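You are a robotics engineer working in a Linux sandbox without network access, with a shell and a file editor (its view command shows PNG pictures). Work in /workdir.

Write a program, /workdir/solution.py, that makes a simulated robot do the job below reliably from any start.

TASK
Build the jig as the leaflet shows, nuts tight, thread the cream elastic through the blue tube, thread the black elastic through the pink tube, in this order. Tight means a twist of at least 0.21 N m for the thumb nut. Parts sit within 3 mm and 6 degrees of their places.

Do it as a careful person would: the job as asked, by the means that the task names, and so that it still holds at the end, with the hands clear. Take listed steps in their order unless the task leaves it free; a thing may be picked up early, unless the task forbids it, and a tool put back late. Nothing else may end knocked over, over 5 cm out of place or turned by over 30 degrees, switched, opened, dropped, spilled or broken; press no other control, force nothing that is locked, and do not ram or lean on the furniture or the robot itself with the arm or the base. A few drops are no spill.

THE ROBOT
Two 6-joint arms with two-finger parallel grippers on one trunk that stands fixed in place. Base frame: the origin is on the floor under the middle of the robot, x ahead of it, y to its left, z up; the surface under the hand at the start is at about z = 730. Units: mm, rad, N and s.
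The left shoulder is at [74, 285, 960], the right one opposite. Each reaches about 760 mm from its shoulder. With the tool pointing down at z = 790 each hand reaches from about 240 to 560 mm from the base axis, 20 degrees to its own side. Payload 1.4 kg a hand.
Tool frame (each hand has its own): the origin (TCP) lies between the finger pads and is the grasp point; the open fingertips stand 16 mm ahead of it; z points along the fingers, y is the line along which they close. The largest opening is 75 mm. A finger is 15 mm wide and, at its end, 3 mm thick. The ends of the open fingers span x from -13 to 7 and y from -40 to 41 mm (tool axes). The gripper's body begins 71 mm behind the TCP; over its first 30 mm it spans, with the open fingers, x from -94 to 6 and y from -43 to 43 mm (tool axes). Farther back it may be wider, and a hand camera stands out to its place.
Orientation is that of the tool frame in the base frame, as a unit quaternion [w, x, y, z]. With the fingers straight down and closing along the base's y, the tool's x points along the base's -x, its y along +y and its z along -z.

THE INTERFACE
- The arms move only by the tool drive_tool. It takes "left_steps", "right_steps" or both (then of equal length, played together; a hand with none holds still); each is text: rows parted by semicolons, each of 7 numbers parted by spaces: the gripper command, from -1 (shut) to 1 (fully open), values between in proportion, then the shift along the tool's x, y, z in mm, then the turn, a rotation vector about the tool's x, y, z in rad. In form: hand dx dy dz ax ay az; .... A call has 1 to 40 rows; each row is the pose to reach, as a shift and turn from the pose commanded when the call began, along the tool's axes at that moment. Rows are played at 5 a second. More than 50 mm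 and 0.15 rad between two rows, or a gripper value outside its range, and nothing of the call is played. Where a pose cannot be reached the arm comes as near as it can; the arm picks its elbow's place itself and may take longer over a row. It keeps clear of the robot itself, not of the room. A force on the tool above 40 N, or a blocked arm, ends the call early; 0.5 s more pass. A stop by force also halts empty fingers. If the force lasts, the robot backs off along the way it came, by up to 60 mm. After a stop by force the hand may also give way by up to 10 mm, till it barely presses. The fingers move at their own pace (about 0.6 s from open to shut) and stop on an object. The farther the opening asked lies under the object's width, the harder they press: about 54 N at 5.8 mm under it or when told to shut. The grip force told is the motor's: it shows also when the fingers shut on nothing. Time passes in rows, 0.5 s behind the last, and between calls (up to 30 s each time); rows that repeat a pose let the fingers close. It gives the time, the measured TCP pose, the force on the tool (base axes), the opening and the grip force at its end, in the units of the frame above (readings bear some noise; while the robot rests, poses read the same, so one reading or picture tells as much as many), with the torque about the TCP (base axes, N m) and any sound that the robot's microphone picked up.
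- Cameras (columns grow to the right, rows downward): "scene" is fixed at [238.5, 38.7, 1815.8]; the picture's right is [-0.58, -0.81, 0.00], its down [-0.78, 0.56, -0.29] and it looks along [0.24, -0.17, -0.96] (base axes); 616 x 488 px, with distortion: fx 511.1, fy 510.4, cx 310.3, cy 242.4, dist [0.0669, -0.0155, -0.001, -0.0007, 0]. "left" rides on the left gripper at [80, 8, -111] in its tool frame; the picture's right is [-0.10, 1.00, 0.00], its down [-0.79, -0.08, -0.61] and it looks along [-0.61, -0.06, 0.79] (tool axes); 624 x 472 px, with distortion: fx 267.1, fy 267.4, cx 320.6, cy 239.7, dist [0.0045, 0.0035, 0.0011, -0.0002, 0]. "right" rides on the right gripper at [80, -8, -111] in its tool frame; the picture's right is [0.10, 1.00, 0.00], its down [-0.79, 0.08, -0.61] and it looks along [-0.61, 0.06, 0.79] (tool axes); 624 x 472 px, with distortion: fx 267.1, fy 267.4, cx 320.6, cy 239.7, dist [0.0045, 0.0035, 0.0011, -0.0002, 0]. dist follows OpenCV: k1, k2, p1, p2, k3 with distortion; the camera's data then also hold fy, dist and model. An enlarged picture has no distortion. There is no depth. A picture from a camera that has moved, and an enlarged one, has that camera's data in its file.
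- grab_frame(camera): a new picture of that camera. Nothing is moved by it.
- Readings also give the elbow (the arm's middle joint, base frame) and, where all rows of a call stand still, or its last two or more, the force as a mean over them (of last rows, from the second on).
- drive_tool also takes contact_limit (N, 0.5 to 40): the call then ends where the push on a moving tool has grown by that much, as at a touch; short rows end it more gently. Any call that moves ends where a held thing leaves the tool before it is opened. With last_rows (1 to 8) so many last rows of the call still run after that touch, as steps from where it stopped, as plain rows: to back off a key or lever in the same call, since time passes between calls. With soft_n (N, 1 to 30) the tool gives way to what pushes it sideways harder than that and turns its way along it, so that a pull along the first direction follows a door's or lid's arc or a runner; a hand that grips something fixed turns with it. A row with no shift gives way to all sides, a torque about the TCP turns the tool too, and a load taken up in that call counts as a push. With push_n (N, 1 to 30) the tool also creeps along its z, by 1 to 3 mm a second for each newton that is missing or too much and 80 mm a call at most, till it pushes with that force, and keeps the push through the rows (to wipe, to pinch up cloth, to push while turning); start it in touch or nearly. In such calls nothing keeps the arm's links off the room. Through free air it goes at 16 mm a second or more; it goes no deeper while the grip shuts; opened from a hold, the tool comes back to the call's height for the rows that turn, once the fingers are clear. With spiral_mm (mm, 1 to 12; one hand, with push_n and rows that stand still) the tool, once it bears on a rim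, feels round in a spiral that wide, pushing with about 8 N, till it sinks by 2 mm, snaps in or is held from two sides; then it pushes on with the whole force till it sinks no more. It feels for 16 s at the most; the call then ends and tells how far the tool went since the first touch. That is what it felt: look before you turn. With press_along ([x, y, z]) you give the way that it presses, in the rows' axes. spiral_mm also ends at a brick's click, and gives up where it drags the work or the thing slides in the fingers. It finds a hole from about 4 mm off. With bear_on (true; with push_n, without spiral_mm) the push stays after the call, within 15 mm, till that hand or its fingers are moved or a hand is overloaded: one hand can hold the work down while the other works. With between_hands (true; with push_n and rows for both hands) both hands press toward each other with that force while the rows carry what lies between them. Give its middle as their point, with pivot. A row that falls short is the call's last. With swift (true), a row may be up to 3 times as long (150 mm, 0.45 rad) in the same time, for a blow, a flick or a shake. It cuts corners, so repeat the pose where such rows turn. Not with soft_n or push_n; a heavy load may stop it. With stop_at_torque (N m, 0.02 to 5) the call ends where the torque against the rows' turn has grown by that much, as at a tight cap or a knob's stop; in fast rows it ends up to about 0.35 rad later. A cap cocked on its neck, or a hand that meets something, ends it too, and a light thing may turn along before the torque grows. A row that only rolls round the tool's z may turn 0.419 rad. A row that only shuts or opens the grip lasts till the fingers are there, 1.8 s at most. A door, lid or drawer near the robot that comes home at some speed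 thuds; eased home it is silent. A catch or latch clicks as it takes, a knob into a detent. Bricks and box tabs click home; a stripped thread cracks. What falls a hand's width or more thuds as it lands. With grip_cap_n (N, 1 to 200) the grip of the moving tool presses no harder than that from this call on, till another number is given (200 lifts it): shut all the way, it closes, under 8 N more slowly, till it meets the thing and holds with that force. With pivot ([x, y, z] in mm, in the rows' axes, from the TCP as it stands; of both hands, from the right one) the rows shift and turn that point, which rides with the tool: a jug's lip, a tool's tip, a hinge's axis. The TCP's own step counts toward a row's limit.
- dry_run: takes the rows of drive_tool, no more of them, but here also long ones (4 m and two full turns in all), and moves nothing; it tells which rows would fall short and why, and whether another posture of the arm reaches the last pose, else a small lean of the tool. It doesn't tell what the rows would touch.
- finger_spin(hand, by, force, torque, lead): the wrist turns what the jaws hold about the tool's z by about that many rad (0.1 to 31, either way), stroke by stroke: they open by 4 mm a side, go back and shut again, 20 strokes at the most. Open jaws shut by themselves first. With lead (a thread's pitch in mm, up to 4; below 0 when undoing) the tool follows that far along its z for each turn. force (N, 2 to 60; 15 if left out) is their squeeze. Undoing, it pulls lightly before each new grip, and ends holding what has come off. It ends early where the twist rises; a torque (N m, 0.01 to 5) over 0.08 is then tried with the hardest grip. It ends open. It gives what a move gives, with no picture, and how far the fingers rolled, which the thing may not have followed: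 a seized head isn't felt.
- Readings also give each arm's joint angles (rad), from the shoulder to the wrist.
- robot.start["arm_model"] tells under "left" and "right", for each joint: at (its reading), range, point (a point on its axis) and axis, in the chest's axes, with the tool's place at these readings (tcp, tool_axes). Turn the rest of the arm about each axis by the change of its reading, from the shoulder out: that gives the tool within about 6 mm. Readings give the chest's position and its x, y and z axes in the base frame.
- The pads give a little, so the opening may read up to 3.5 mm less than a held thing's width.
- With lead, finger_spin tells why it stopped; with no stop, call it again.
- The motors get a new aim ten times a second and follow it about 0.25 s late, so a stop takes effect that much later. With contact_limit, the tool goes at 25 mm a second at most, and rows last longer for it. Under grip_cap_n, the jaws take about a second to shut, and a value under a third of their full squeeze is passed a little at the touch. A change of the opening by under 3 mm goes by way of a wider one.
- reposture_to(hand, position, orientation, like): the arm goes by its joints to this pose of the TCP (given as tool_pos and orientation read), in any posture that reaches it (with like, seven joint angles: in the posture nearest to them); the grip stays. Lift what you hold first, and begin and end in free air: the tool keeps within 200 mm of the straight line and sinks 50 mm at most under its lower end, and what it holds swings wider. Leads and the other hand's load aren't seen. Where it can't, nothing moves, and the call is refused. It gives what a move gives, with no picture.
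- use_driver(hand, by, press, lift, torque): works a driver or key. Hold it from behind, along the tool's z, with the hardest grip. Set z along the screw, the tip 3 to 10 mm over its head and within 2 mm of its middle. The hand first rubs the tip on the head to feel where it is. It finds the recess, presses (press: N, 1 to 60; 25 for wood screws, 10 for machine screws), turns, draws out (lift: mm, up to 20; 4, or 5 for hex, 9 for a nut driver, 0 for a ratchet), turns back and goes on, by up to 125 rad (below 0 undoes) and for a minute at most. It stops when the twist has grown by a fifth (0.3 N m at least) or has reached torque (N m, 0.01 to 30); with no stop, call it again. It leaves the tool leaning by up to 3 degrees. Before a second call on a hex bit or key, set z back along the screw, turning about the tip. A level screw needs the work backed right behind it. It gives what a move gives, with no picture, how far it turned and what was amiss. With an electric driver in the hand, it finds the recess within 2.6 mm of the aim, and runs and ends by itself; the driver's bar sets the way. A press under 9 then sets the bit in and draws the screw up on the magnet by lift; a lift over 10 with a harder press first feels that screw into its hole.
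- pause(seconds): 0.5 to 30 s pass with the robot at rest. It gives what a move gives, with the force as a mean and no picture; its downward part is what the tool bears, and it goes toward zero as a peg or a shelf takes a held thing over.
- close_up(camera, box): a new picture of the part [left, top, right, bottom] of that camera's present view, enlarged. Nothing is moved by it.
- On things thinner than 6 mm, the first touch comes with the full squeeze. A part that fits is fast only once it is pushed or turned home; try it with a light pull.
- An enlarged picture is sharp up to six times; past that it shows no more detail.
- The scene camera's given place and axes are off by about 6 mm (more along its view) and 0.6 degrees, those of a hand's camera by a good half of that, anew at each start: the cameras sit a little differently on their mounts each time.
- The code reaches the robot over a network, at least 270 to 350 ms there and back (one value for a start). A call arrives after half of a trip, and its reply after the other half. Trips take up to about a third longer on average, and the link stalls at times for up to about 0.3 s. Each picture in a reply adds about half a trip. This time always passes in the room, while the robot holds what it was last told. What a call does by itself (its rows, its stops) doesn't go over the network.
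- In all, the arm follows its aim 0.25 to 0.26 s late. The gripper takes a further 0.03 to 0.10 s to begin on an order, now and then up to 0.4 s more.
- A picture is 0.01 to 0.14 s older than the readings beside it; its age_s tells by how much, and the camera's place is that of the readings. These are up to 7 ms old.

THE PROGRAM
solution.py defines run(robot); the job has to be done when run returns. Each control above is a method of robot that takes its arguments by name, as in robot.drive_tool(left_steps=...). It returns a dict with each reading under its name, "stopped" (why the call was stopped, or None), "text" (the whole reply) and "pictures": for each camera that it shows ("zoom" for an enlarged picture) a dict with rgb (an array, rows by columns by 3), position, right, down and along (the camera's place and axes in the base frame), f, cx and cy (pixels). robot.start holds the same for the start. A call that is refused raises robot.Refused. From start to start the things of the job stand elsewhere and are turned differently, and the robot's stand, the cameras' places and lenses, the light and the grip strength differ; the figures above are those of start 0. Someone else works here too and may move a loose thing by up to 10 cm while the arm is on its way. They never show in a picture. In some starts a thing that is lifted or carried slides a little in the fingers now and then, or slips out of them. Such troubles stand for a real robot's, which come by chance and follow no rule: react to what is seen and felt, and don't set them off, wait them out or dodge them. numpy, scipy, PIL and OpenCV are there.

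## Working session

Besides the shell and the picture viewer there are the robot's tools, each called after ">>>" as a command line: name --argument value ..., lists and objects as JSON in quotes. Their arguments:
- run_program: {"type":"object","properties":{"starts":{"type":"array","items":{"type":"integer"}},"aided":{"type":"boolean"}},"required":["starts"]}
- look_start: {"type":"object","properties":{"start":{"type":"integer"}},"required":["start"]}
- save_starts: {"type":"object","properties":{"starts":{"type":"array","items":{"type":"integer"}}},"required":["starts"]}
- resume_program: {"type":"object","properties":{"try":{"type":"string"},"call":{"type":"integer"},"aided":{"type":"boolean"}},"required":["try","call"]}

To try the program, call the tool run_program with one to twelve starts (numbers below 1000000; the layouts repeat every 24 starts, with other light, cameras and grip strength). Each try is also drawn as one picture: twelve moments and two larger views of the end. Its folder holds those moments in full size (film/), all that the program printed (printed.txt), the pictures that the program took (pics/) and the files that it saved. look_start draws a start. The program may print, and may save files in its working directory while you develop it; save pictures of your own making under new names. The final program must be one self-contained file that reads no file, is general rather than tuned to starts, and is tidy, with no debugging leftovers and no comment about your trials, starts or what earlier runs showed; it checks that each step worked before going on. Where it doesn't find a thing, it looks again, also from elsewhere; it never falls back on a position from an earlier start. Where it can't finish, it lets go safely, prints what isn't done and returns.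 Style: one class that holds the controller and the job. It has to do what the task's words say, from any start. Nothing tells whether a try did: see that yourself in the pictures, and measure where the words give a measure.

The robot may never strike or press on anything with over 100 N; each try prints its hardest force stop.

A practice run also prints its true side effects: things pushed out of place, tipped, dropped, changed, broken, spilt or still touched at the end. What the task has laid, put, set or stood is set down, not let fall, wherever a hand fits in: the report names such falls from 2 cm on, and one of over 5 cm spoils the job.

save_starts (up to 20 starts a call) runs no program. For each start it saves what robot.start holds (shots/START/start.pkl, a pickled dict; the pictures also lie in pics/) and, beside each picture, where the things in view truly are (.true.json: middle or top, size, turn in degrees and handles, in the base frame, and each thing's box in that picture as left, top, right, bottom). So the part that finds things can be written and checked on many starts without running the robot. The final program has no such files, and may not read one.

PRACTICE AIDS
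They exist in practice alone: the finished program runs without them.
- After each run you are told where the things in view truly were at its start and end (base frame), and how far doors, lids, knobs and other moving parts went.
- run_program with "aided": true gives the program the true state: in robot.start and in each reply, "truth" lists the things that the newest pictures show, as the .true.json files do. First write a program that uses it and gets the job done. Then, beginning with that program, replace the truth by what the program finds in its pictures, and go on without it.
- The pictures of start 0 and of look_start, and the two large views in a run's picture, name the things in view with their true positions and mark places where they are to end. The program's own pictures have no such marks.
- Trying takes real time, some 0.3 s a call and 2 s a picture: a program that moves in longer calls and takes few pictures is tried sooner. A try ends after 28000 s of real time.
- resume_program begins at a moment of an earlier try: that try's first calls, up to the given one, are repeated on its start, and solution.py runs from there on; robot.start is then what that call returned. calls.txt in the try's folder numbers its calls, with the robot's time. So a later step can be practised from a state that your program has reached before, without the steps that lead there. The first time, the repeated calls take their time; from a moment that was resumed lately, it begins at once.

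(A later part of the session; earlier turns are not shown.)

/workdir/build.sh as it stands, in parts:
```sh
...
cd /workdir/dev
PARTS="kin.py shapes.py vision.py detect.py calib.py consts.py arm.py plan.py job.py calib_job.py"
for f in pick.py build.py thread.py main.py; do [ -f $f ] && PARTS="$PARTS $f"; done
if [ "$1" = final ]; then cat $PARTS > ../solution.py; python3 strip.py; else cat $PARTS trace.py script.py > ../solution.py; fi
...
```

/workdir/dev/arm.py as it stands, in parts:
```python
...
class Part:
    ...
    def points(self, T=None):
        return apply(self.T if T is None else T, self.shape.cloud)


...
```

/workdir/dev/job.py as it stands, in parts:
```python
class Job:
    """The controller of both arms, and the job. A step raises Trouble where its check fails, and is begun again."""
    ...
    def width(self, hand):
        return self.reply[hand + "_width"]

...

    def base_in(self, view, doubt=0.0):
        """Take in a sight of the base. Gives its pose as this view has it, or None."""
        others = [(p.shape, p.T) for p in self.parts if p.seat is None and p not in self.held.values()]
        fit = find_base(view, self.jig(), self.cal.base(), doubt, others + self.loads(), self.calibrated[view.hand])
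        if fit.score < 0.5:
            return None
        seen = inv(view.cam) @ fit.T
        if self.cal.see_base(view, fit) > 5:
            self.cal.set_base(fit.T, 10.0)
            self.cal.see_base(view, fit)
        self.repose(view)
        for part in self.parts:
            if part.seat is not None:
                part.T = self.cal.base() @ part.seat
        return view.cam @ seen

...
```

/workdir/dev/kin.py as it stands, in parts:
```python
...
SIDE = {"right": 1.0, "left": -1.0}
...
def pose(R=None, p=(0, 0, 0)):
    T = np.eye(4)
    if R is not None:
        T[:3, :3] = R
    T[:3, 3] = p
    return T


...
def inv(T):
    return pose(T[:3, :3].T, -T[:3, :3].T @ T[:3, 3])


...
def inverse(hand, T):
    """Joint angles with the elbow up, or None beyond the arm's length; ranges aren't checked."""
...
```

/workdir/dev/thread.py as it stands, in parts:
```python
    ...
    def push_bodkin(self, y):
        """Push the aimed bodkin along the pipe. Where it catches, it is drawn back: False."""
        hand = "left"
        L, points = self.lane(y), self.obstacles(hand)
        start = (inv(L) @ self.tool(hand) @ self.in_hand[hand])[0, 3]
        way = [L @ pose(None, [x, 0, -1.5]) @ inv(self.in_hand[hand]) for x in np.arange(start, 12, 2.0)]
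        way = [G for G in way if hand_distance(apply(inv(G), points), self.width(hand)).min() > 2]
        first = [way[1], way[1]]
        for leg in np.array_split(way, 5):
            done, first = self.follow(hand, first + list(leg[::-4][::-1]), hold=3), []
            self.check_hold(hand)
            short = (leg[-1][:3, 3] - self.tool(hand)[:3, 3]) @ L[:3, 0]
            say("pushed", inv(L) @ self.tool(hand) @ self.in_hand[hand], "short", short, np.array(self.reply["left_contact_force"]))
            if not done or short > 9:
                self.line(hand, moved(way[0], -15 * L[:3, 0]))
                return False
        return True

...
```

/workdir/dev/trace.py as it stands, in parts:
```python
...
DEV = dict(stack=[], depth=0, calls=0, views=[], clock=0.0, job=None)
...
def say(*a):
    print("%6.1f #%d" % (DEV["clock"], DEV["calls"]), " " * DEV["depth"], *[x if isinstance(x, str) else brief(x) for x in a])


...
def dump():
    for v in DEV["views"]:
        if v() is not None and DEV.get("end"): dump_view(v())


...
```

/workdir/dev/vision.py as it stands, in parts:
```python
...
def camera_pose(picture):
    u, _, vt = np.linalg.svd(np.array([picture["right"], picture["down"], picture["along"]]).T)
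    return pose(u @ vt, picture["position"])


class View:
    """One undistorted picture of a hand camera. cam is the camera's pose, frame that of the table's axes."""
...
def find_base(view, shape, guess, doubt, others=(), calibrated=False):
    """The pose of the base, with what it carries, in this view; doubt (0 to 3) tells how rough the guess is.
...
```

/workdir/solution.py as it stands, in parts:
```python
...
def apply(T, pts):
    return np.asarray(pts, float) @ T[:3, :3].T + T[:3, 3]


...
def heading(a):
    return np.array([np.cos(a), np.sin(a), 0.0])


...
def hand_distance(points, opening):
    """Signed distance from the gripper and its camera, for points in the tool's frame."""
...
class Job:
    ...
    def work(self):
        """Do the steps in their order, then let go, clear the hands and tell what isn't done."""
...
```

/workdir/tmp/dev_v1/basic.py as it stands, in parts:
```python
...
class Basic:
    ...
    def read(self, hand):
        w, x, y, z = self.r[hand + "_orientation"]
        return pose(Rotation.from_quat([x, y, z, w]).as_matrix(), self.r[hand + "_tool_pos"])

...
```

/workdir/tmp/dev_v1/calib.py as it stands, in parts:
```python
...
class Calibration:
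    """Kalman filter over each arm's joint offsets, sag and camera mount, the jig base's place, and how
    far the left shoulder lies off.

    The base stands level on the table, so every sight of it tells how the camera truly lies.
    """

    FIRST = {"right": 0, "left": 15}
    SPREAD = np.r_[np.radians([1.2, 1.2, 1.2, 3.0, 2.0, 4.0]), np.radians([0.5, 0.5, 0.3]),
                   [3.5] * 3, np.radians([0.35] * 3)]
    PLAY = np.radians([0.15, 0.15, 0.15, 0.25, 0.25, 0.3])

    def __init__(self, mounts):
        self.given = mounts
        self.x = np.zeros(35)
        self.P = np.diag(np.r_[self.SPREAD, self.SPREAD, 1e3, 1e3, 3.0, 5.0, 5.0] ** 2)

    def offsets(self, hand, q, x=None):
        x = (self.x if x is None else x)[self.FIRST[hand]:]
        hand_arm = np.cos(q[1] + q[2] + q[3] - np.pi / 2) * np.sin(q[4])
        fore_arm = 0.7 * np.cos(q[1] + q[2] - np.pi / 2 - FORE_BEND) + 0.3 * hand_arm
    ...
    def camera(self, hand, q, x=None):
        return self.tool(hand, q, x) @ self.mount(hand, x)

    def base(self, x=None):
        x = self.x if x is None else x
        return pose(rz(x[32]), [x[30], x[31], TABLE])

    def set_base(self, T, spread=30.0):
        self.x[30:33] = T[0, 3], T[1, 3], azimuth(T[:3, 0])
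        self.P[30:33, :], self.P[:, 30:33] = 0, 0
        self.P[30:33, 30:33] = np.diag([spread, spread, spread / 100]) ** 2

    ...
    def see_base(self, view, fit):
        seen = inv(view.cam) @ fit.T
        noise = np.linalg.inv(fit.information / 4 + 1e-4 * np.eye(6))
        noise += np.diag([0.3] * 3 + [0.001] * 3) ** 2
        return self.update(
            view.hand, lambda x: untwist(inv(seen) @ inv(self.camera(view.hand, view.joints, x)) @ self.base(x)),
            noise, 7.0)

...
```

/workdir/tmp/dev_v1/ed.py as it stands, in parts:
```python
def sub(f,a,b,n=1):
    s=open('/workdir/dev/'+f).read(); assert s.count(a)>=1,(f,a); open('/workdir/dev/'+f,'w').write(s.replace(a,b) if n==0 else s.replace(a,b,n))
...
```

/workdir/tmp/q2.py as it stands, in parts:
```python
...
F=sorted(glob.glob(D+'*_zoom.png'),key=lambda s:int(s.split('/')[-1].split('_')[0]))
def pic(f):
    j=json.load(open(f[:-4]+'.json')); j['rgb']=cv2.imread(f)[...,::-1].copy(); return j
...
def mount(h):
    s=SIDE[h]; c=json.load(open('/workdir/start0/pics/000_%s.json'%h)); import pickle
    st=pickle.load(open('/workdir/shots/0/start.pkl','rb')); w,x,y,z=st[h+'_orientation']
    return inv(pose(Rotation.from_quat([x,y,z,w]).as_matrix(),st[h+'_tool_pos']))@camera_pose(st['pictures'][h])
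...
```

```bash
cd /workdir; cat > tmp/q5.py <<'E'
import sys; sys.argv=sys.argv[:1]
src=open('/workdir/tmp/q2.py').read().split("ims=[]")[0]; exec(src)
import pickle
st=pickle.load(open('/workdir/shots/138/start.pkl','rb'))
def rd(r,h):
    w,x,y,z=r[h+'_orientation']; return pose(Rotation.from_quat([x,y,z,w]).as_matrix(),r[h+'_tool_pos'])
cal=Calibration({h:inv(rd(st,h))@camera_pose(st['pictures'][h]) for h in SIDE})
tint={}
def view(n,h,w):
    p=pic(F[n]); q=inverse(h,camera_pose(p)@inv(cal.given[h]))
    v=View(p,h,q,w,cal.mount(h),cal.camera(h,q),tint.get(h)); tint.setdefault(h,v.table); return v
def see(n,h,w,doubt,shape,calibrated,reset=True):
    v=view(n,h,w); fit=find_base(v,shape,cal.base(),doubt,[],calibrated)
    if fit.score<0.5: print(n,h,'no fit %.2f'%fit.score); return
    was=cal.x[30:32].copy(); d=cal.see_base(v,fit); d2=None
    if d>5 and reset: cal.set_base(fit.T,10.0); d2=cal.see_base(v,fit)
    print(n,h,'score %.2f'%fit.score,'n',fit.count,'fit',fit.T[:3,3],'tilt',np.degrees(fit.T[:2,2]),'d %.1f'%d,d2,'base',cal.x[30:32],'L',np.degrees(cal.x[15:21]),cal.x[33:])
cal.set_base(B,30)
for n in (129,130,150,151,153,154,164,165,172,173,128,127): see(n,'right',54,1.0,jig,False)
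pickle.dump((cal.x,cal.P),open('/workdir/tmp/cal138.pkl','wb'))
for i,n in enumerate(range(131,139)): see(n,'left',0,1.0 if i<3 else 0.4,jig,False)
for n in (150,151,152): see(n,'right',54,0.3,jig,True)
for n in (155,156,166,167,174,175):
    v=view(n,'left',22); fit=find_base(v,jig,cal.base(),1.0,[],False); print(n,'left sees base at',fit.T[:3,3],'%.2f'%fit.score)
E
python3 tmp/q5.py
```

```text
129 right score 0.94 n 83 fit [ 371.6 -187.1  724.3] tilt [-2.  -0.8] d 0.9 None base [ 358.5 -190.9] L [0. 0. 0. 0. 0. 0.] [0. 0.]
130 right score 0.90 n 67 fit [ 360.3 -192.1  730.7] tilt [-0.3  0.8] d 1.3 None base [ 357.5 -189.6] L [0. 0. 0. 0. 0. 0.] [0. 0.]
150 right score 0.70 n 92 fit [ 365.5 -191.   727. ] tilt [-0.4 -0.1] d 2.3 None base [ 359.5 -194.3] L [0. 0. 0. 0. 0. 0.] [0. 0.]
151 right score 0.77 n 81 fit [ 361.1 -190.6  732.8] tilt [-0.2 -0. ] d 1.5 None base [ 357.6 -194.2] L [0. 0. 0. 0. 0. 0.] [0. 0.]
153 right score 0.77 n 121 fit [ 358.  -193.6  729.6] tilt [-0.  -0.2] d 0.6 None base [ 357.5 -194.5] L [0. 0. 0. 0. 0. 0.] [0. 0.]
154 right score 0.74 n 117 fit [ 357.4 -194.6  729. ] tilt [-0.2 -0.3] d 1.2 None base [ 357.8 -194.4] L [0. 0. 0. 0. 0. 0.] [0. 0.]
164 right score 0.76 n 99 fit [ 358.  -194.1  730.3] tilt [-0.3  0. ] d 0.8 None base [ 357.7 -194.1] L [0. 0. 0. 0. 0. 0.] [0. 0.]
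165 right score 0.76 n 119 fit [ 358.1 -194.2  729.8] tilt [-0.1 -0.1] d 0.6 None base [ 357.8 -194. ] L [0. 0. 0. 0. 0. 0.] [0. 0.]
172 right score 0.74 n 125 fit [ 358.3 -193.9  730.3] tilt [-0.8 -0.5] d 2.2 None base [ 357.3 -194.1] L [0. 0. 0. 0. 0. 0.] [0. 0.]
173 right score 0.80 n 122 fit [ 357.9 -195.5  730.2] tilt [-0.2  0.1] d 0.9 None base [ 357.3 -194.2] L [0. 0. 0. 0. 0. 0.] [0. 0.]
128 right score 0.85 n 164 fit [ 357.6 -191.9  729.4] tilt [-0.4 -0.3] d 2.0 None base [ 356.8 -194.1] L [0. 0. 0. 0. 0. 0.] [0. 0.]
127 right score 0.84 n 167 fit [ 357.2 -191.7  729.6] tilt [-0.2 -0.2] d 1.9 None base [ 356.6 -194. ] L [0. 0. 0. 0. 0. 0.] [0. 0.]
131 left score 0.58 n 248 fit [ 362.2 -205.9  736.2] tilt [-0.   1.9] d 0.8 None base [ 357.  -194.9] L [ 0.3  0.   0.1  1.4  0.9 -0.4] [-0.9 -0.4]
132 left score 0.75 n 250 fit [ 363.1 -194.5  734.7] tilt [-1.2 -0.8] d 2.7 None base [ 356.7 -194.4] L [ 0.5 -0.   0.5  0.6  0.5  0.1] [-1.   1.4]
133 left score 0.59 n 328 fit [ 356.1 -193.3  731.2] tilt [0.6 0.3] d 2.0 None base [ 357.6 -196.6] L [ 0.5  0.2  0.4  0.5  0.4 -0.4] [-1.7  0.9]
134 left score 0.72 n 164 fit [ 359.1 -199.3  725.8] tilt [ 0.9 -0.8] d 2.9 None base [ 358.6 -199. ] L [ 0.  -0.2  1.2 -0.6 -0.1 -1.3] [-1.8 -2.3]
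135 left score 0.63 n 421 fit [ 356.9 -199.6  728.6] tilt [0.1 0.4] d 1.9 None base [ 358.3 -198.2] L [ 0.  -0.2  1.3 -0.6 -0.  -1.2] [-1.6 -2.5]
136 left score 0.69 n 244 fit [ 357.2 -197.9  725.2] tilt [ 0.4 -0.1] d 1.7 None base [ 358.4 -198.5] L [ 0.1 -0.4  1.  -0.5 -0.  -1.2] [-1.8 -2. ]
137 left score 0.78 n 184 fit [ 361.  -199.1  726.4] tilt [-0.1 -0.6] d 2.2 None base [ 358.5 -198.9] L [ 0.1 -0.1  0.6 -0.3 -0.1 -1.2] [-2. -1.]
138 left score 0.74 n 188 fit [ 358.2 -200.5  730. ] tilt [-0.  -0.6] d 2.8 None base [ 358.4 -198.7] L [ 0.1 -0.1  0.8 -0.5 -0.1 -1.2] [-1.9 -1.1]
150 right score 0.68 n 92 fit [ 358.2 -199.7  729.4] tilt [0.2 0.2] d 1.1 None base [ 358.5 -198.6] L [ 0.1 -0.1  0.8 -0.5 -0.1 -1.2] [-1.8 -1.1]
151 right score 0.75 n 83 fit [ 359.1 -197.2  731.2] tilt [-0.1  0.1] d 1.4 None base [ 358.1 -198.6] L [ 0.1 -0.1  0.8 -0.5 -0.1 -1.2] [-1.9 -0.8]
152 right score 0.87 n 84 fit [ 358.2 -197.7  731.6] tilt [-0.3  0.1] d 1.7 None base [ 357.8 -198.5] L [ 0.2 -0.1  0.8 -0.5 -0.1 -1.2] [-2.  -0.6]
155 left sees base at [ 359.5 -196.6  730.2] 0.76
156 left sees base at [ 356.9 -198.5  729.4] 0.69
166 left sees base at [ 359.8 -196.2  730.6] 0.70
167 left sees base at [ 357.  -198.6  729.3] 0.72
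174 left sees base at [ 360.3 -196.7  729. ] 0.76
175 left sees base at [ 357.3 -198.4  729.4] 0.69
```

```bash
cd /workdir/dev; grep -ln "def base_in" *.py; python3 - <<'E'
from ed import *
import glob
f=[g for g in ('job.py','calib_job.py','plan.py','arm.py') if 'def base_in' in open(g).read()][0]
sub(f,'''        """Take in a sight of the base. Gives its pose as this view has it, or None."""
''','''        """Take in a sight of the base. Gives its pose as this view has it, or None.
        A sight that is far off tells that the base has moved, unless it comes from the arm that is less known."""
''')
sub(f,'''        seen = inv(view.cam) @ fit.T
        if self.cal.see_base(view, fit) > 5:
            self.cal.set_base(fit.T, 10.0)
            self.cal.see_base(view, fit)
''','''        seen, surprise = inv(view.cam) @ fit.T, self.cal.see_base(view, fit)
        say("surprise", view.hand, surprise, fit.T, "base", self.cal.x[30:32])
        if view.hand != self.builder and not self.calibrated[view.hand]:
            if surprise >= Calibration.GATE:
                return None
        elif surprise > 5:
            self.cal.set_base(fit.T, 10.0)
            self.cal.see_base(view, fit)
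''')
sub('calib.py','''            noise, 7.0)''','''            noise, self.GATE)''')
sub('calib.py','''    PLAY = np.radians([0.15, 0.15, 0.15, 0.25, 0.25, 0.3])
''','''    PLAY = np.radians([0.15, 0.15, 0.15, 0.25, 0.25, 0.3])
    GATE = 7.0
''')
sub('thread.py','''        """Push the aimed bodkin along the pipe. Where it catches, it is drawn back: False."""''',
'''        """Push the aimed bodkin along the pipe, past the middle and on as far as the fingers stay clear.
        Where it catches, it is drawn back: False."""''')
sub('thread.py','''        way = [L @ pose(None, [x, 0, -1.5]) @ inv(self.in_hand[hand]) for x in np.arange(start, 12, 2.0)]
        way = [G for G in way if hand_distance(apply(inv(G), points), self.width(hand)).min() > 2]
''','''        way = [(x, L @ pose(None, [x, 0, -1.5]) @ inv(self.in_hand[hand])) for x in np.arange(start, 12, 2.0)]
        say("blocked", *[(x, apply(inv(L), points[hand_distance(apply(inv(G), points), self.width(hand)).argmin()])) for x, G in way if hand_distance(apply(inv(G), points), self.width(hand)).min() <= 2][:1], "grip", inv(self.in_hand[hand]))
        way = [G for x, G in way if x < 4 or hand_distance(apply(inv(G), points), self.width(hand)).min() > 2]
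''')
E
cat > script.py <<'E'

RESUME = None


def true_x(job, tag):
    T = job.robot.grab_frame(camera="left").get("truth", [])
    B = [t for t in T if t["name"] == "jig base"]
    if B:
        ax = heading(np.radians(B[0]["yaw"]))[:2]; ax = ax * -np.sign(ax[1])
        say("TRUE", tag, *[(float((np.array(b["centre"][:2]) - B[0]["centre"][:2]) @ ax), b["centre"][2], b["tilt"]) for b in T if b["name"] == "bodkin" and b["centre"][2] > 765])


def script(job, resumed):
    let_go, push, fingers = Job.let_go, Job.push_bodkin, Job.fingers
    def push_bodkin(self, y):
        r = push(self, y); true_x(self, "pushed"); DEV["watch"] = r; return r
    def fingers_(self, *a, **k):
        r = fingers(self, *a, **k)
        if DEV.get("watch"): true_x(self, "opened")
        return r
    def let_go_(self, *a):
        let_go(self, *a)
        if DEV.get("watch"): true_x(self, "drawn back"); DEV["watch"] = False
    Job.push_bodkin, Job.let_go, Job.fingers = push_bodkin, let_go_, fingers_
    job.work()
E
cd ..; ./build.sh; grep -n "^def run" solution.py; grep -n "def base_in" -A24 solution.py; grep -n "self.calibrate(\|calibrated\[" solution.py
```

```text
job.py
2920:def run(robot):
3068:def run(robot):
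1460:    def base_in(self, view, doubt=0.0):
1461-        """Take in a sight of the base. Gives its pose as this view has it, or None.
1462-        A sight that is far off tells that the base has moved, unless it comes from the arm that is less known."""
1463-        others = [(p.shape, p.T) for p in self.parts if p.seat is None and p not in self.held.values()]
1464-        fit = find_base(view, self.jig(), self.cal.base(), doubt, others + self.loads(), self.calibrated[view.hand])
1465-        if fit.score < 0.5:
1466-            return None
1467-        seen, surprise = inv(view.cam) @ fit.T, self.cal.see_base(view, fit)
1468-        say("surprise", view.hand, surprise, fit.T, "base", self.cal.x[30:32])
1469-        if view.hand != self.builder and not self.calibrated[view.hand]:
1470-            if surprise >= Calibration.GATE:
1471-                return None
1472-        elif surprise > 5:
1473-            self.cal.set_base(fit.T, 10.0)
1474-            self.cal.see_base(view, fit)
1475-        self.repose(view)
1476-        for part in self.parts:
1477-            if part.seat is not None:
1478-                part.T = self.cal.base() @ part.seat
1479-        return view.cam @ seen
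1480-
1481-    def loads(self):
1482-        return [(self.held[h].shape, self.tool(h) @ self.in_hand[h]) for h in SIDE if self.held[h]]
1483-
1484-    def check_hold(self, hand):
1464:        fit = find_base(view, self.jig(), self.cal.base(), doubt, others + self.loads(), self.calibrated[view.hand])
1469:        if view.hand != self.builder and not self.calibrated[view.hand]:
1533:        self.calibrated[hand] = True
1620:            fit = spot_base(view, self.jig(), azimuth(self.cal.base()[:3, 0]), self.calibrated[view.hand])
1641:        self.calibrate(self.builder)
2034:        for distance, margin, doubt in ((290, 30, 1.0), (380, 120, 3.0 if self.calibrated[hand] else 1.0)):
2845:        if not self.calibrated[other]:
2847:            self.calibrate(other)
```

>>> run_program --starts '[138,65,88,46,117,114,162,186,183,143]' --aided true

```text
start 138: the program ran to its end; ended at 1940 s after 845 calls; force stops 0; side effects: none; picture: runs/051_start138/film.png
truly, at the start (base frame, mm): jig base middle [554.0, -183.0, 782.0], turned -134.0 degrees; bunched blue tube middle [332.0, -557.0, 754.0], turned -31.0 degrees; guide pipe middle [522.0, -543.0, 774.0], turned -159.0 degrees; clamp bar middle [361.0, -129.0, 736.0], turned -55.0 degrees; bunched pink tube middle [413.0, -473.0, 754.0], turned 160.0 degrees; guide pipe middle [387.0, -398.0, 774.0], turned -140.0 degrees; clamp bar middle [671.0, -389.0, 736.0], turned 12.0 degrees; thumb nut middle [422.0, -632.0, 738.0], turned -127.0 degrees; thumb nut middle [421.0, -347.0, 738.0], turned -170.0 degrees; cream elastic middle [450.0, 242.0, 726.0]; blue tube top [332.0, -557.0, 754.0], turned -31.0 degrees; black elastic middle [445.0, 203.0, 732.0]; bodkin middle [396.0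, 118.0, 739.0], turned -106.0 degrees; bodkin middle [462.0, 77.0, 742.0], turned -74.0 degrees
truly, at the end (base frame, mm): jig base middle [377.0, -196.0, 782.0], turned -76.0 degrees; bunched blue tube middle [334.0, -208.0, 788.0], turned -166.0 degrees; guide pipe middle [421.0, -186.0, 787.0], turned -166.0 degrees; clamp bar middle [385.0, -230.0, 805.0], turned -76.0 degrees; bunched pink tube middle [421.0, -187.0, 788.0], turned 14.0 degrees; guide pipe middle [334.0, -208.0, 787.0], turned -166.0 degrees; clamp bar middle [368.0, -163.0, 805.0], turned 104.0 degrees; thumb nut middle [369.0, -162.0, 819.0], turned 27.0 degrees; thumb nut middle [386.0, -229.0, 819.0], turned -2.0 degrees; cream elastic middle [450.0, 242.0, 726.0]; blue tube top [334.0, -208.0, 788.0], turned -166.0 degrees; black elastic middle [445.0, 203.0, 732.0]; pink tube top [421.0, -187.0, 788.0], turned 14.0 degrees; bodkin middle [396.0, 118.0, 739.0], turned -106.0 degrees

start 65: the program ran to its end; ended at 1353 s after 581 calls; force stops 0; side effects: none; picture: runs/051_start65/film.png
truly, at the start (base frame, mm): jig base middle [554.0, -179.0, 782.0], turned 72.0 degrees; bunched blue tube middle [311.0, -397.0, 754.0], turned -144.0 degrees; guide pipe middle [498.0, -468.0, 774.0], turned 85.0 degrees; clamp bar middle [534.0, -392.0, 736.0], turned -103.0 degrees; bunched pink tube middle [403.0, -195.0, 754.0], turned 129.0 degrees; guide pipe middle [481.0, -545.0, 774.0], turned -130.0 degrees; clamp bar middle [494.0, -623.0, 736.0], turned -59.0 degrees; thumb nut middle [429.0, -400.0, 738.0], turned -43.0 degrees; thumb nut middle [546.0, -307.0, 738.0], turned -86.0 degrees; cream elastic middle [405.0, 292.0, 727.0]; blue tube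 top [311.0, -397.0, 754.0], turned -144.0 degrees; black elastic middle [628.0, 241.0, 732.0]; pink tube top [403.0, -195.0, 754.0], turned 129.0 degrees; bodkin middle [427.0, 157.0, 740.0], turned -73.0 degrees; bodkin middle [582.0, 110.0, 732.0], turned -100.0 degrees
truly, at the end (base frame, mm): jig base middle [428.0, -140.0, 782.0], turned 94.0 degrees; bunched blue tube middle [473.0, -135.0, 787.0], turned -176.0 degrees; guide pipe middle [473.0, -136.0, 787.0], turned 4.0 degrees; clamp bar middle [425.0, -107.0, 805.0], turned -86.0 degrees; bunched pink tube middle [383.0, -144.0, 788.0], turned -176.0 degrees; guide pipe middle [383.0, -143.0, 787.0], turned -176.0 degrees; clamp bar middle [431.0, -175.0, 805.0], turned -86.0 degrees; thumb nut middle [425.0, -106.0, 819.0], turned 113.0 degrees; thumb nut middle [431.0, -175.0, 819.0], turned 71.0 degrees; cream elastic middle [476.0, -136.0, 763.0]; blue tube top [473.0, -135.0, 787.0], turned -176.0 degrees; black elastic middle [388.0, -139.0, 763.0]; pink tube top [383.0, -144.0, 788.0], turned -176.0 degrees; bodkin middle [399.0, -315.0, 741.0], turned -86.0 degrees; bodkin middle [486.0, -312.0, 738.0], turned -86.0 degrees

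start 88: the program ran to its end; ended at 1394 s after 588 calls; force stops 0; side effects: none; picture: runs/051_start88/film.png
truly, at the start (base frame, mm): jig base middle [517.0, -145.0, 782.0], turned 81.0 degrees; bunched blue tube middle [370.0, -202.0, 754.0], turned -12.0 degrees; guide pipe middle [662.0, -467.0, 774.0], turned 4.0 degrees; clamp bar middle [521.0, -430.0, 736.0], turned -83.0 degrees; bunched pink tube middle [386.0, -398.0, 754.0], turned -26.0 degrees; guide pipe middle [672.0, -375.0, 774.0], turned -177.0 degrees; clamp bar middle [746.0, -324.0, 736.0], turned 8.0 degrees; thumb nut middle [671.0, -274.0, 738.0], turned 176.0 degrees; thumb nut middle [435.0, -324.0, 738.0], turned -32.0 degrees; cream elastic middle [490.0, 204.0, 736.0]; blue tube top [370.0, -202.0, 754.0], turned -12.0 degrees; black elastic middle [514.0, 229.0, 735.0]; pink tube top [386.0, -398.0, 754.0], turned -26.0 degrees; bodkin middle [452.0, 80.0, 744.0], turned -93.0 degrees; bodkin middle [525.0, 160.0, 740.0], turned -73.0 degrees
truly, at the end (base frame, mm): jig base middle [427.0, -175.0, 782.0], turned 86.0 degrees; bunched blue tube middle [472.0, -177.0, 787.0], turned 176.0 degrees; guide pipe middle [382.0, -171.0, 787.0], turned -4.0 degrees; clamp bar middle [429.0, -141.0, 805.0], turned -94.0 degrees; bunched pink tube middle [382.0, -170.0, 788.0], turned -4.0 degrees; guide pipe middle [472.0, -177.0, 787.0], turned 176.0 degrees; clamp bar middle [425.0, -209.0, 805.0], turned 87.0 degrees; thumb nut middle [424.0, -210.0, 819.0], turned -90.0 degrees; thumb nut middle [429.0, -141.0, 819.0], turned 148.0 degrees; cream elastic middle [476.0, -173.0, 763.0]; blue tube top [472.0, -177.0, 787.0], turned 176.0 degrees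; black elastic middle [383.0, -166.0, 764.0]; pink tube top [382.0, -170.0, 788.0], turned -4.0 degrees; bodkin middle [374.0, -344.0, 742.0], turned -95.0 degrees; bodkin middle [465.0, -351.0, 743.0], turned -94.0 degrees

start 46: the program ran to its end; ended at 1277 s after 536 calls; force stops 0; side effects: none; picture: runs/051_start46/film.png
truly, at the start (base frame, mm): jig base middle [534.0, -188.0, 782.0], turned -143.0 degrees; bunched blue tube middle [766.0, -323.0, 754.0], turned -170.0 degrees; guide pipe middle [496.0, -514.0, 774.0], turned -53.0 degrees; clamp bar middle [305.0, -184.0, 736.0], turned 56.0 degrees; bunched pink tube middle [315.0, -348.0, 754.0], turned -76.0 degrees; guide pipe middle [425.0, -469.0, 774.0], turned -81.0 degrees; clamp bar middle [399.0, -232.0, 736.0], turned -7.0 degrees; thumb nut middle [563.0, -443.0, 738.0], turned -108.0 degrees; thumb nut middle [371.0, -526.0, 738.0], turned -154.0 degrees; cream elastic middle [437.0, 235.0, 730.0]; blue tube top [766.0, -323.0, 754.0], turned -170.0 degrees; black elastic middle [612.0, 170.0, 732.0]; pink tube top [315.0, -348.0, 754.0], turned -76.0 degrees; bodkin middle [389.0, 105.0, 740.0], turned -105.0 degrees; bodkin middle [534.0, 55.0, 732.0], turned -115.0 degrees
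truly, at the end (base frame, mm): jig base middle [459.0, -154.0, 782.0], turned 100.0 degrees; bunched blue tube middle [503.0, -145.0, 788.0], turned -170.0 degrees; guide pipe middle [414.0, -160.0, 787.0], turned 10.0 degrees; clamp bar middle [452.0, -121.0, 805.0], turned -80.0 degrees; bunched pink tube middle [415.0, -160.0, 788.0], turned -170.0 degrees; guide pipe middle [503.0, -145.0, 787.0], turned -170.0 degrees; clamp bar middle [465.0, -188.0, 805.0], turned 100.0 degrees; thumb nut middle [465.0, -188.0, 819.0], turned 27.0 degrees; thumb nut middle [453.0, -120.0, 819.0], turned -7.0 degrees; cream elastic middle [506.0, -137.0, 764.0]; blue tube top [503.0, -145.0, 788.0], turned -170.0 degrees; black elastic middle [420.0, -155.0, 764.0]; pink tube top [415.0, -160.0, 788.0], turned -170.0 degrees; bodkin middle [448.0, -328.0, 743.0], turned -81.0 degrees; bodkin middle [537.0, -313.0, 747.0], turned -81.0 degrees

start 117: the program ran to its end; ended at 1294 s after 564 calls; force stops 0; side effects: none; picture: runs/051_start117/film.png
truly, at the start (base frame, mm): jig base middle [627.0, -135.0, 782.0], turned 177.0 degrees; bunched blue tube middle [569.0, -351.0, 754.0], turned 75.0 degrees; guide pipe middle [631.0, -538.0, 774.0], turned -178.0 degrees; clamp bar middle [566.0, -450.0, 736.0], turned -85.0 degrees; bunched pink tube middle [374.0, -194.0, 754.0], turned -23.0 degrees; guide pipe middle [637.0, -324.0, 774.0], turned 20.0 degrees; clamp bar middle [448.0, -497.0, 736.0], turned 153.0 degrees; thumb nut middle [508.0, -255.0, 738.0], turned -162.0 degrees; thumb nut middle [550.0, -594.0, 738.0], turned -71.0 degrees; cream elastic middle [437.0, 147.0, 733.0]; blue tube top [569.0, -351.0, 754.0], turned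 75.0 degrees; black elastic middle [455.0, 197.0, 732.0]; pink tube top [374.0, -194.0, 754.0], turned -23.0 degrees; bodkin middle [429.0, 9.0, 744.0], turned -84.0 degrees; bodkin middle [503.0, 71.0, 743.0], turned -62.0 degrees; kettle switch middle [-137.0, -673.0, 898.0], turned to 0.0 degrees (shut 0.0, open 14.0)
truly, at the end (base frame, mm): jig base middle [421.0, -172.0, 782.0], turned 100.0 degrees; bunched blue tube middle [465.0, -163.0, 788.0], turned 10.0 degrees; guide pipe middle [377.0, -178.0, 787.0], turned -170.0 degrees; clamp bar middle [427.0, -206.0, 805.0], turned -80.0 degrees; bunched pink tube middle [377.0, -177.0, 788.0], turned -170.0 degrees; guide pipe middle [465.0, -163.0, 787.0], turned 10.0 degrees; clamp bar middle [415.0, -138.0, 805.0], turned -80.0 degrees; thumb nut middle [416.0, -138.0, 819.0], turned 35.0 degrees; thumb nut middle [427.0, -206.0, 819.0], turned 172.0 degrees; cream elastic middle [467.0, -159.0, 764.0]; blue tube top [465.0, -163.0, 788.0], turned 10.0 degrees; black elastic middle [381.0, -173.0, 764.0]; pink tube top [377.0, -177.0, 788.0], turned -170.0 degrees; bodkin middle [407.0, -347.0, 742.0], turned -80.0 degrees; bodkin middle [501.0, -337.0, 746.0], turned -79.0 degrees
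truly, parts that move: kettle switch turns from 0 (shut) to 14 (open) degrees: 0 at the start, 0 to 0 on the way, 0 at the end

start 114: the program ran to its end; ended at 1372 s after 607 calls; force stops 0; side effects: none; picture: runs/051_start114/film.png
truly, at the start (base frame, mm): jig base middle [554.0, -183.0, 782.0], turned -134.0 degrees; bunched blue tube middle [332.0, -557.0, 754.0], turned -31.0 degrees; guide pipe middle [522.0, -543.0, 774.0], turned -159.0 degrees; clamp bar middle [361.0, -129.0, 736.0], turned -55.0 degrees; bunched pink tube middle [413.0, -473.0, 754.0], turned 160.0 degrees; guide pipe middle [387.0, -398.0, 774.0], turned -140.0 degrees; clamp bar middle [671.0, -389.0, 736.0], turned 12.0 degrees; thumb nut middle [422.0, -632.0, 738.0], turned -127.0 degrees; thumb nut middle [421.0, -347.0, 738.0], turned -170.0 degrees; cream elastic middle [449.0, 241.0, 727.0]; blue tube top [332.0, -557.0, 754.0], turned -31.0 degrees; black elastic middle [445.0, 203.0, 732.0]; pink tube top [413.0, -473.0, 754.0], turned 160.0 degrees; bodkin middle [395.0, 115.0, 739.0], turned -105.0 degrees; bodkin middle [462.0, 77.0, 742.0], turned -74.0 degrees
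truly, at the end (base frame, mm): jig base middle [365.0, -193.0, 782.0], turned -76.0 degrees; bunched blue tube middle [321.0, -205.0, 788.0], turned 14.0 degrees; guide pipe middle [409.0, -183.0, 787.0], turned -166.0 degrees; clamp bar middle [373.0, -227.0, 805.0], turned -76.0 degrees; bunched pink tube middle [410.0, -184.0, 788.0], turned 14.0 degrees; guide pipe middle [322.0, -205.0, 787.0], turned -166.0 degrees; clamp bar middle [357.0, -160.0, 805.0], turned 104.0 degrees; thumb nut middle [357.0, -159.0, 819.0], turned 25.0 degrees; thumb nut middle [374.0, -226.0, 819.0], turned -3.0 degrees; cream elastic middle [327.0, -198.0, 764.0]; blue tube top [321.0, -205.0, 788.0], turned 14.0 degrees; black elastic middle [412.0, -182.0, 762.0]; pink tube top [410.0, -184.0, 788.0], turned 14.0 degrees; bodkin middle [370.0, -369.0, 743.0], turned -76.0 degrees; bodkin middle [457.0, -347.0, 732.0], turned -74.0 degrees

start 162: the program ran to its end; ended at 1505 s after 661 calls; force stops 0; side effects: none; picture: runs/051_start162/film.png
truly, at the start (base frame, mm): jig base middle [554.0, -183.0, 782.0], turned -134.0 degrees; bunched blue tube middle [332.0, -557.0, 754.0], turned -31.0 degrees; guide pipe middle [523.0, -543.0, 774.0], turned -159.0 degrees; clamp bar middle [361.0, -129.0, 736.0], turned -55.0 degrees; bunched pink tube middle [414.0, -472.0, 754.0], turned 160.0 degrees; guide pipe middle [387.0, -398.0, 774.0], turned -140.0 degrees; clamp bar middle [671.0, -389.0, 736.0], turned 12.0 degrees; thumb nut middle [422.0, -632.0, 738.0], turned -127.0 degrees; thumb nut middle [421.0, -347.0, 738.0], turned -170.0 degrees; cream elastic middle [449.0, 242.0, 727.0]; blue tube top [332.0, -557.0, 754.0], turned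 -31.0 degrees; black elastic middle [445.0, 203.0, 732.0]; pink tube top [414.0, -472.0, 754.0], turned 160.0 degrees; bodkin middle [396.0, 116.0, 739.0], turned -105.0 degrees; bodkin middle [462.0, 77.0, 742.0], turned -74.0 degrees
truly, at the end (base frame, mm): jig base middle [360.0, -195.0, 782.0], turned -77.0 degrees; bunched blue tube middle [316.0, -206.0, 788.0], turned -167.0 degrees; guide pipe middle [404.0, -186.0, 787.0], turned 13.0 degrees; clamp bar middle [367.0, -229.0, 805.0], turned -76.0 degrees; bunched pink tube middle [404.0, -186.0, 788.0], turned 13.0 degrees; guide pipe middle [317.0, -206.0, 787.0], turned -167.0 degrees; clamp bar middle [352.0, -162.0, 805.0], turned 104.0 degrees; thumb nut middle [352.0, -161.0, 819.0], turned 28.0 degrees; thumb nut middle [368.0, -228.0, 819.0], turned -2.0 degrees; cream elastic middle [322.0, -201.0, 763.0]; blue tube top [316.0, -206.0, 788.0], turned -167.0 degrees; black elastic middle [403.0, -178.0, 764.0]; pink tube top [404.0, -186.0, 788.0], turned 13.0 degrees; bodkin middle [361.0, -371.0, 740.0], turned -78.0 degrees; bodkin middle [446.0, -352.0, 745.0], turned -78.0 degrees

start 186: the program ran to its end; ended at 1275 s after 550 calls; force stops 0; side effects: none; picture: runs/051_start186/film.png
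truly, at the start (base frame, mm): jig base middle [554.0, -183.0, 782.0], turned -134.0 degrees; bunched blue tube middle [332.0, -557.0, 754.0], turned -31.0 degrees; guide pipe middle [523.0, -543.0, 774.0], turned -159.0 degrees; clamp bar middle [361.0, -129.0, 736.0], turned -55.0 degrees; bunched pink tube middle [414.0, -472.0, 754.0], turned 160.0 degrees; guide pipe middle [387.0, -398.0, 774.0], turned -140.0 degrees; clamp bar middle [671.0, -389.0, 736.0], turned 12.0 degrees; thumb nut middle [422.0, -632.0, 738.0], turned -127.0 degrees; thumb nut middle [421.0, -347.0, 738.0], turned -170.0 degrees; cream elastic middle [448.0, 241.0, 727.0]; blue tube top [332.0, -557.0, 754.0], turned -31.0 degrees; black elastic middle [444.0, 203.0, 732.0]; pink tube top [414.0, -472.0, 754.0], turned 160.0 degrees; bodkin middle [395.0, 115.0, 739.0], turned -105.0 degrees; bodkin middle [462.0, 77.0, 742.0], turned -74.0 degrees
truly, at the end (base frame, mm): jig base middle [370.0, -185.0, 782.0], turned -78.0 degrees; bunched blue tube middle [326.0, -196.0, 788.0], turned 12.0 degrees; guide pipe middle [414.0, -176.0, 787.0], turned -168.0 degrees; clamp bar middle [377.0, -219.0, 805.0], turned -77.0 degrees; bunched pink tube middle [415.0, -177.0, 788.0], turned 12.0 degrees; guide pipe middle [326.0, -195.0, 787.0], turned -168.0 degrees; clamp bar middle [363.0, -152.0, 805.0], turned 103.0 degrees; thumb nut middle [363.0, -151.0, 819.0], turned 27.0 degrees; thumb nut middle [378.0, -218.0, 819.0], turned -44.0 degrees; cream elastic middle [331.0, -190.0, 763.0]; blue tube top [326.0, -196.0, 788.0], turned 12.0 degrees; black elastic middle [415.0, -171.0, 763.0]; pink tube top [415.0, -177.0, 788.0], turned 12.0 degrees; bodkin middle [366.0, -363.0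, 741.0], turned -78.0 degrees; bodkin middle [455.0, -343.0, 740.0], turned -78.0 degrees

start 183: the program ran to its end; ended at 1493 s after 627 calls; force stops 0; side effects: none; picture: runs/051_start183/film.png
truly, at the start (base frame, mm): jig base middle [493.0, 392.0, 782.0], turned -24.0 degrees; bunched blue tube middle [521.0, 223.0, 754.0], turned -97.0 degrees; guide pipe middle [679.0, 132.0, 774.0], turned -159.0 degrees; clamp bar middle [771.0, 339.0, 736.0], turned -151.0 degrees; bunched pink tube middle [435.0, 153.0, 754.0], turned -162.0 degrees; guide pipe middle [513.0, -20.0, 774.0], turned 16.0 degrees; clamp bar middle [590.0, 137.0, 736.0], turned -52.0 degrees; thumb nut middle [352.0, 325.0, 738.0], turned -25.0 degrees; thumb nut middle [658.0, -15.0, 738.0], turned -92.0 degrees; cream elastic middle [100.0, 535.0, 732.0]; blue tube top [521.0, 223.0, 754.0], turned -97.0 degrees; black elastic middle [176.0, 556.0, 732.0]; pink tube top [435.0, 153.0, 754.0], turned -162.0 degrees; kettle switch middle [308.0, -503.0, 898.0], turned to 0.0 degrees (shut 0.0, open 14.0); kettle middle [394.0, -554.0, 974.0], turned -135.0 degrees; kettle base middle [416.0, -532.0, 871.0], turned -135.0 degrees
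truly, at the end (base frame, mm): jig base middle [419.0, 287.0, 782.0], turned -63.0 degrees; bunched blue tube middle [379.0, 265.0, 788.0], turned 27.0 degrees; guide pipe middle [459.0, 307.0, 787.0], turned -153.0 degrees; clamp bar middle [402.0, 318.0, 805.0], turned -63.0 degrees; bunched pink tube middle [460.0, 306.0, 787.0], turned -153.0 degrees; guide pipe middle [379.0, 266.0, 787.0], turned -153.0 degrees; clamp bar middle [434.0, 255.0, 805.0], turned -63.0 degrees; thumb nut middle [434.0, 256.0, 819.0], turned -172.0 degrees; thumb nut middle [403.0, 318.0, 819.0], turned 92.0 degrees; cream elastic middle [382.0, 267.0, 762.0]; blue tube top [379.0, 265.0, 788.0], turned 27.0 degrees; black elastic middle [456.0, 303.0, 763.0]; pink tube top [460.0, 306.0, 787.0], turned -153.0 degrees; kettle switch middle [308.0, -503.0, 898.0], turned to 0.0 degrees (shut 0.0, open 14.0); kettle middle [394.0, -554.0, 974.0], turned -135.0 degrees; kettle base middle [416.0, -532.0, 871.0], turned -135.0 degrees
truly, parts that move: kettle switch turns from 0 (shut) to 14 (open) degrees: 0 at the start, 0 to 0 on the way, 0 at the end

start 143: the program ran to its end; ended at 1454 s after 649 calls; force stops 0; side effects: none; picture: runs/051_start143/film.png
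truly, at the start (base frame, mm): jig base middle [434.0, -223.0, 782.0], turned 92.0 degrees; bunched blue tube middle [336.0, -492.0, 754.0], turned -141.0 degrees; guide pipe middle [525.0, -374.0, 774.0], turned 106.0 degrees; clamp bar middle [667.0, -437.0, 736.0], turned 139.0 degrees; bunched pink tube middle [585.0, -579.0, 754.0], turned 119.0 degrees; guide pipe middle [472.0, -565.0, 774.0], turned 108.0 degrees; clamp bar middle [421.0, -556.0, 736.0], turned 175.0 degrees; thumb nut middle [375.0, -328.0, 738.0], turned -41.0 degrees; thumb nut middle [353.0, -419.0, 738.0], turned 123.0 degrees; cream elastic middle [399.0, 235.0, 730.0]; blue tube top [336.0, -492.0, 754.0], turned -141.0 degrees; black elastic middle [514.0, 167.0, 732.0]; pink tube top [585.0, -579.0, 754.0], turned 119.0 degrees; bodkin middle [383.0, 98.0, 741.0], turned -88.0 degrees; bodkin middle [532.0, 30.0, 732.0], turned -73.0 degrees
truly, at the end (base frame, mm): jig base middle [401.0, -214.0, 782.0], turned 93.0 degrees; bunched blue tube middle [446.0, -210.0, 788.0], turned -177.0 degrees; guide pipe middle [446.0, -211.0, 788.0], turned 3.0 degrees; clamp bar middle [402.0, -249.0, 806.0], turned 93.0 degrees; bunched pink tube middle [356.0, -216.0, 788.0], turned -176.0 degrees; guide pipe middle [356.0, -216.0, 787.0], turned -177.0 degrees; clamp bar middle [398.0, -180.0, 806.0], turned -85.0 degrees; thumb nut middle [399.0, -180.0, 820.0], turned -102.0 degrees; thumb nut middle [403.0, -249.0, 819.0], turned -47.0 degrees; cream elastic middle [449.0, -209.0, 764.0]; blue tube top [446.0, -210.0, 788.0], turned -177.0 degrees; black elastic middle [360.0, -212.0, 763.0]; pink tube top [356.0, -216.0, 788.0], turned -176.0 degrees; bodkin middle [367.0, -389.0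, 743.0], turned -87.0 degrees; bodkin middle [460.0, -387.0, 742.0], turned -87.0 degrees
```

```bash
cd /workdir; cp solution.py tmp/dev_v5.py; cp tmp/final_v4.py solution.py; awk '/ calibrate left/{a=1} a&&/surprise|base_in|!!|calibrate|look_at_base|locate_base/{print substr($0,1,190)}' runs/051_start138/log.txt | sed 's/  */ /g' | head -75; grep -n '!!' runs/051_start138/log.txt | cut -c1-120 | head -40
```

```text
1046.8 #439 calibrate left
1052.1 #441 surprise left 4.01 [373.9 -198.4 755.7|z -0.03 0.10 0.99] base [ 365. -180.2]
1052.1 #441 base_in v108 1.00 -> [ 0.4 -0.1 0.6 -0. -0.4 -0. ] fit(0.62 n238 c0.51 [373.9 -198.4 755.7|z -0.03 0.10 0.99]) cpu 3.4
1058.7 #443 surprise left 8.73 [382.8 -183.9 723.1|z -0.02 -0.07 1.00] base [ 365. -180.2]
1058.7 #443 base_in v109 1.00 -> None fit(0.71 n246 c0.53 [382.8 -183.9 723.1|z -0.02 -0.07 1.00]) cpu 0.8
1065.4 #445 surprise left 7.99 [371.0 -179.2 710.5|z 0.00 -0.06 1.00] base [ 365. -180.2]
1065.4 #445 base_in v110 1.00 -> None fit(0.74 n180 c0.41 [371.0 -179.2 710.5|z 0.00 -0.06 1.00]) cpu 1.2
1070.5 #447 surprise left 10.18 [365.9 -192.9 699.7|z 0.05 -0.00 1.00] base [ 365. -180.2]
1070.5 #447 base_in v111 1.00 -> None fit(0.62 n149 c0.41 [364.5 -190.6 698.2|z 0.07 -0.06 1.00]) cpu 3.9
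1078.3 #449 base_in v112 1.00 -> None fit(0.35 n237 c0.53 [358.5 -173.1 716.6|z 0.04 0.01 1.00]) cpu 3.7
1087.3 #451 surprise left 10.87 [364.8 -183.4 695.8|z 0.07 -0.05 1.00] base [ 365. -180.2]
1087.3 #451 base_in v113 1.00 -> None fit(0.72 n259 c0.56 [364.8 -183.4 695.8|z 0.07 -0.05 1.00]) cpu 0.8
1092.9 #453 surprise left 6.82 [353.6 -192.6 687.6|z 0.10 -0.04 0.99] base [ 369.1 -191.8]
1092.9 #453 base_in v114 1.00 -> [ 0.2 -1.6 -4.4 -0.3 1.6 0.7] fit(0.42 n188 c0.49 [353.4 -198.3 689.4|z 0.04 -0.02 1.00]) cpu 2.8
1098.3 #455 surprise left 6.47 [368.4 -196.9 717.7|z 0.04 -0.04 1.00] base [ 369.3 -192.3]
1098.3 #455 base_in v115 1.00 -> [-0.5 -3.2 -5.6 -0.6 1.3 0.1] fit(0.79 n195 c0.52 [368.4 -196.9 717.7|z 0.04 -0.04 1.00]) cpu 0.9
1257.2 #532 !! take_bodkin the cream elastic's bodkin couldn't be taken up
1257.2 #532 !! feed the cream elastic's bodkin couldn't be taken up
1257.2 #532 !! thread the cream elastic's bodkin couldn't be taken up
1392.3 #594 !! take_bodkin the cream elastic's bodkin couldn't be taken up
1392.3 #594 !! feed the cream elastic's bodkin couldn't be taken up
1392.3 #594 !! thread the cream elastic's bodkin couldn't be taken up
1527.0 #656 !! take_bodkin the cream elastic's bodkin couldn't be taken up
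1527.0 #656 !! feed the cream elastic's bodkin couldn't be taken up
1527.0 #656 !! thread the cream elastic's bodkin couldn't be taken up
1662.2 #718 !! take_bodkin the cream elastic's bodkin couldn't be taken up
1662.2 #718 !! feed the cream elastic's bodkin couldn't be taken up
1662.2 #718 !! thread the cream elastic's bodkin couldn't be taken up
1796.6 #780 !! take_bodkin the cream elastic's bodkin couldn't be taken up
1796.6 #780 !! feed the cream elastic's bodkin couldn't be taken up
1796.6 #780 !! thread the cream elastic's bodkin couldn't be taken up
1931.2 #842 !! take_bodkin the cream elastic's bodkin couldn't be taken up
1931.2 #842 !! feed the cream elastic's bodkin couldn't be taken up
1931.2 #842 !! thread the cream elastic's bodkin couldn't be taken up
1358:1257.2 #532     !! take_bodkin the cream elastic's bodkin couldn't be taken up
1359:1257.2 #532    !! feed the cream elastic's bodkin couldn't be taken up
1360:1257.2 #532   !! thread the cream elastic's bodkin couldn't be taken up
1560:1392.3 #594     !! take_bodkin the cream elastic's bodkin couldn't be taken up
1561:1392.3 #594    !! feed the cream elastic's bodkin couldn't be taken up
1562:1392.3 #594   !! thread the cream elastic's bodkin couldn't be taken up
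1762:1527.0 #656     !! take_bodkin the cream elastic's bodkin couldn't be taken up
1763:1527.0 #656    !! feed the cream elastic's bodkin couldn't be taken up
1764:1527.0 #656   !! thread the cream elastic's bodkin couldn't be taken up
1964:1662.2 #718     !! take_bodkin the cream elastic's bodkin couldn't be taken up
1965:1662.2 #718    !! feed the cream elastic's bodkin couldn't be taken up
1966:1662.2 #718   !! thread the cream elastic's bodkin couldn't be taken up
2166:1796.6 #780     !! take_bodkin the cream elastic's bodkin couldn't be taken up
2167:1796.6 #780    !! feed the cream elastic's bodkin couldn't be taken up
2168:1796.6 #780   !! thread the cream elastic's bodkin couldn't be taken up
2368:1931.2 #842     !! take_bodkin the cream elastic's bodkin couldn't be taken up
2369:1931.2 #842    !! feed the cream elastic's bodkin couldn't be taken up
2370:1931.2 #842   !! thread the cream elastic's bodkin couldn't be taken up
```

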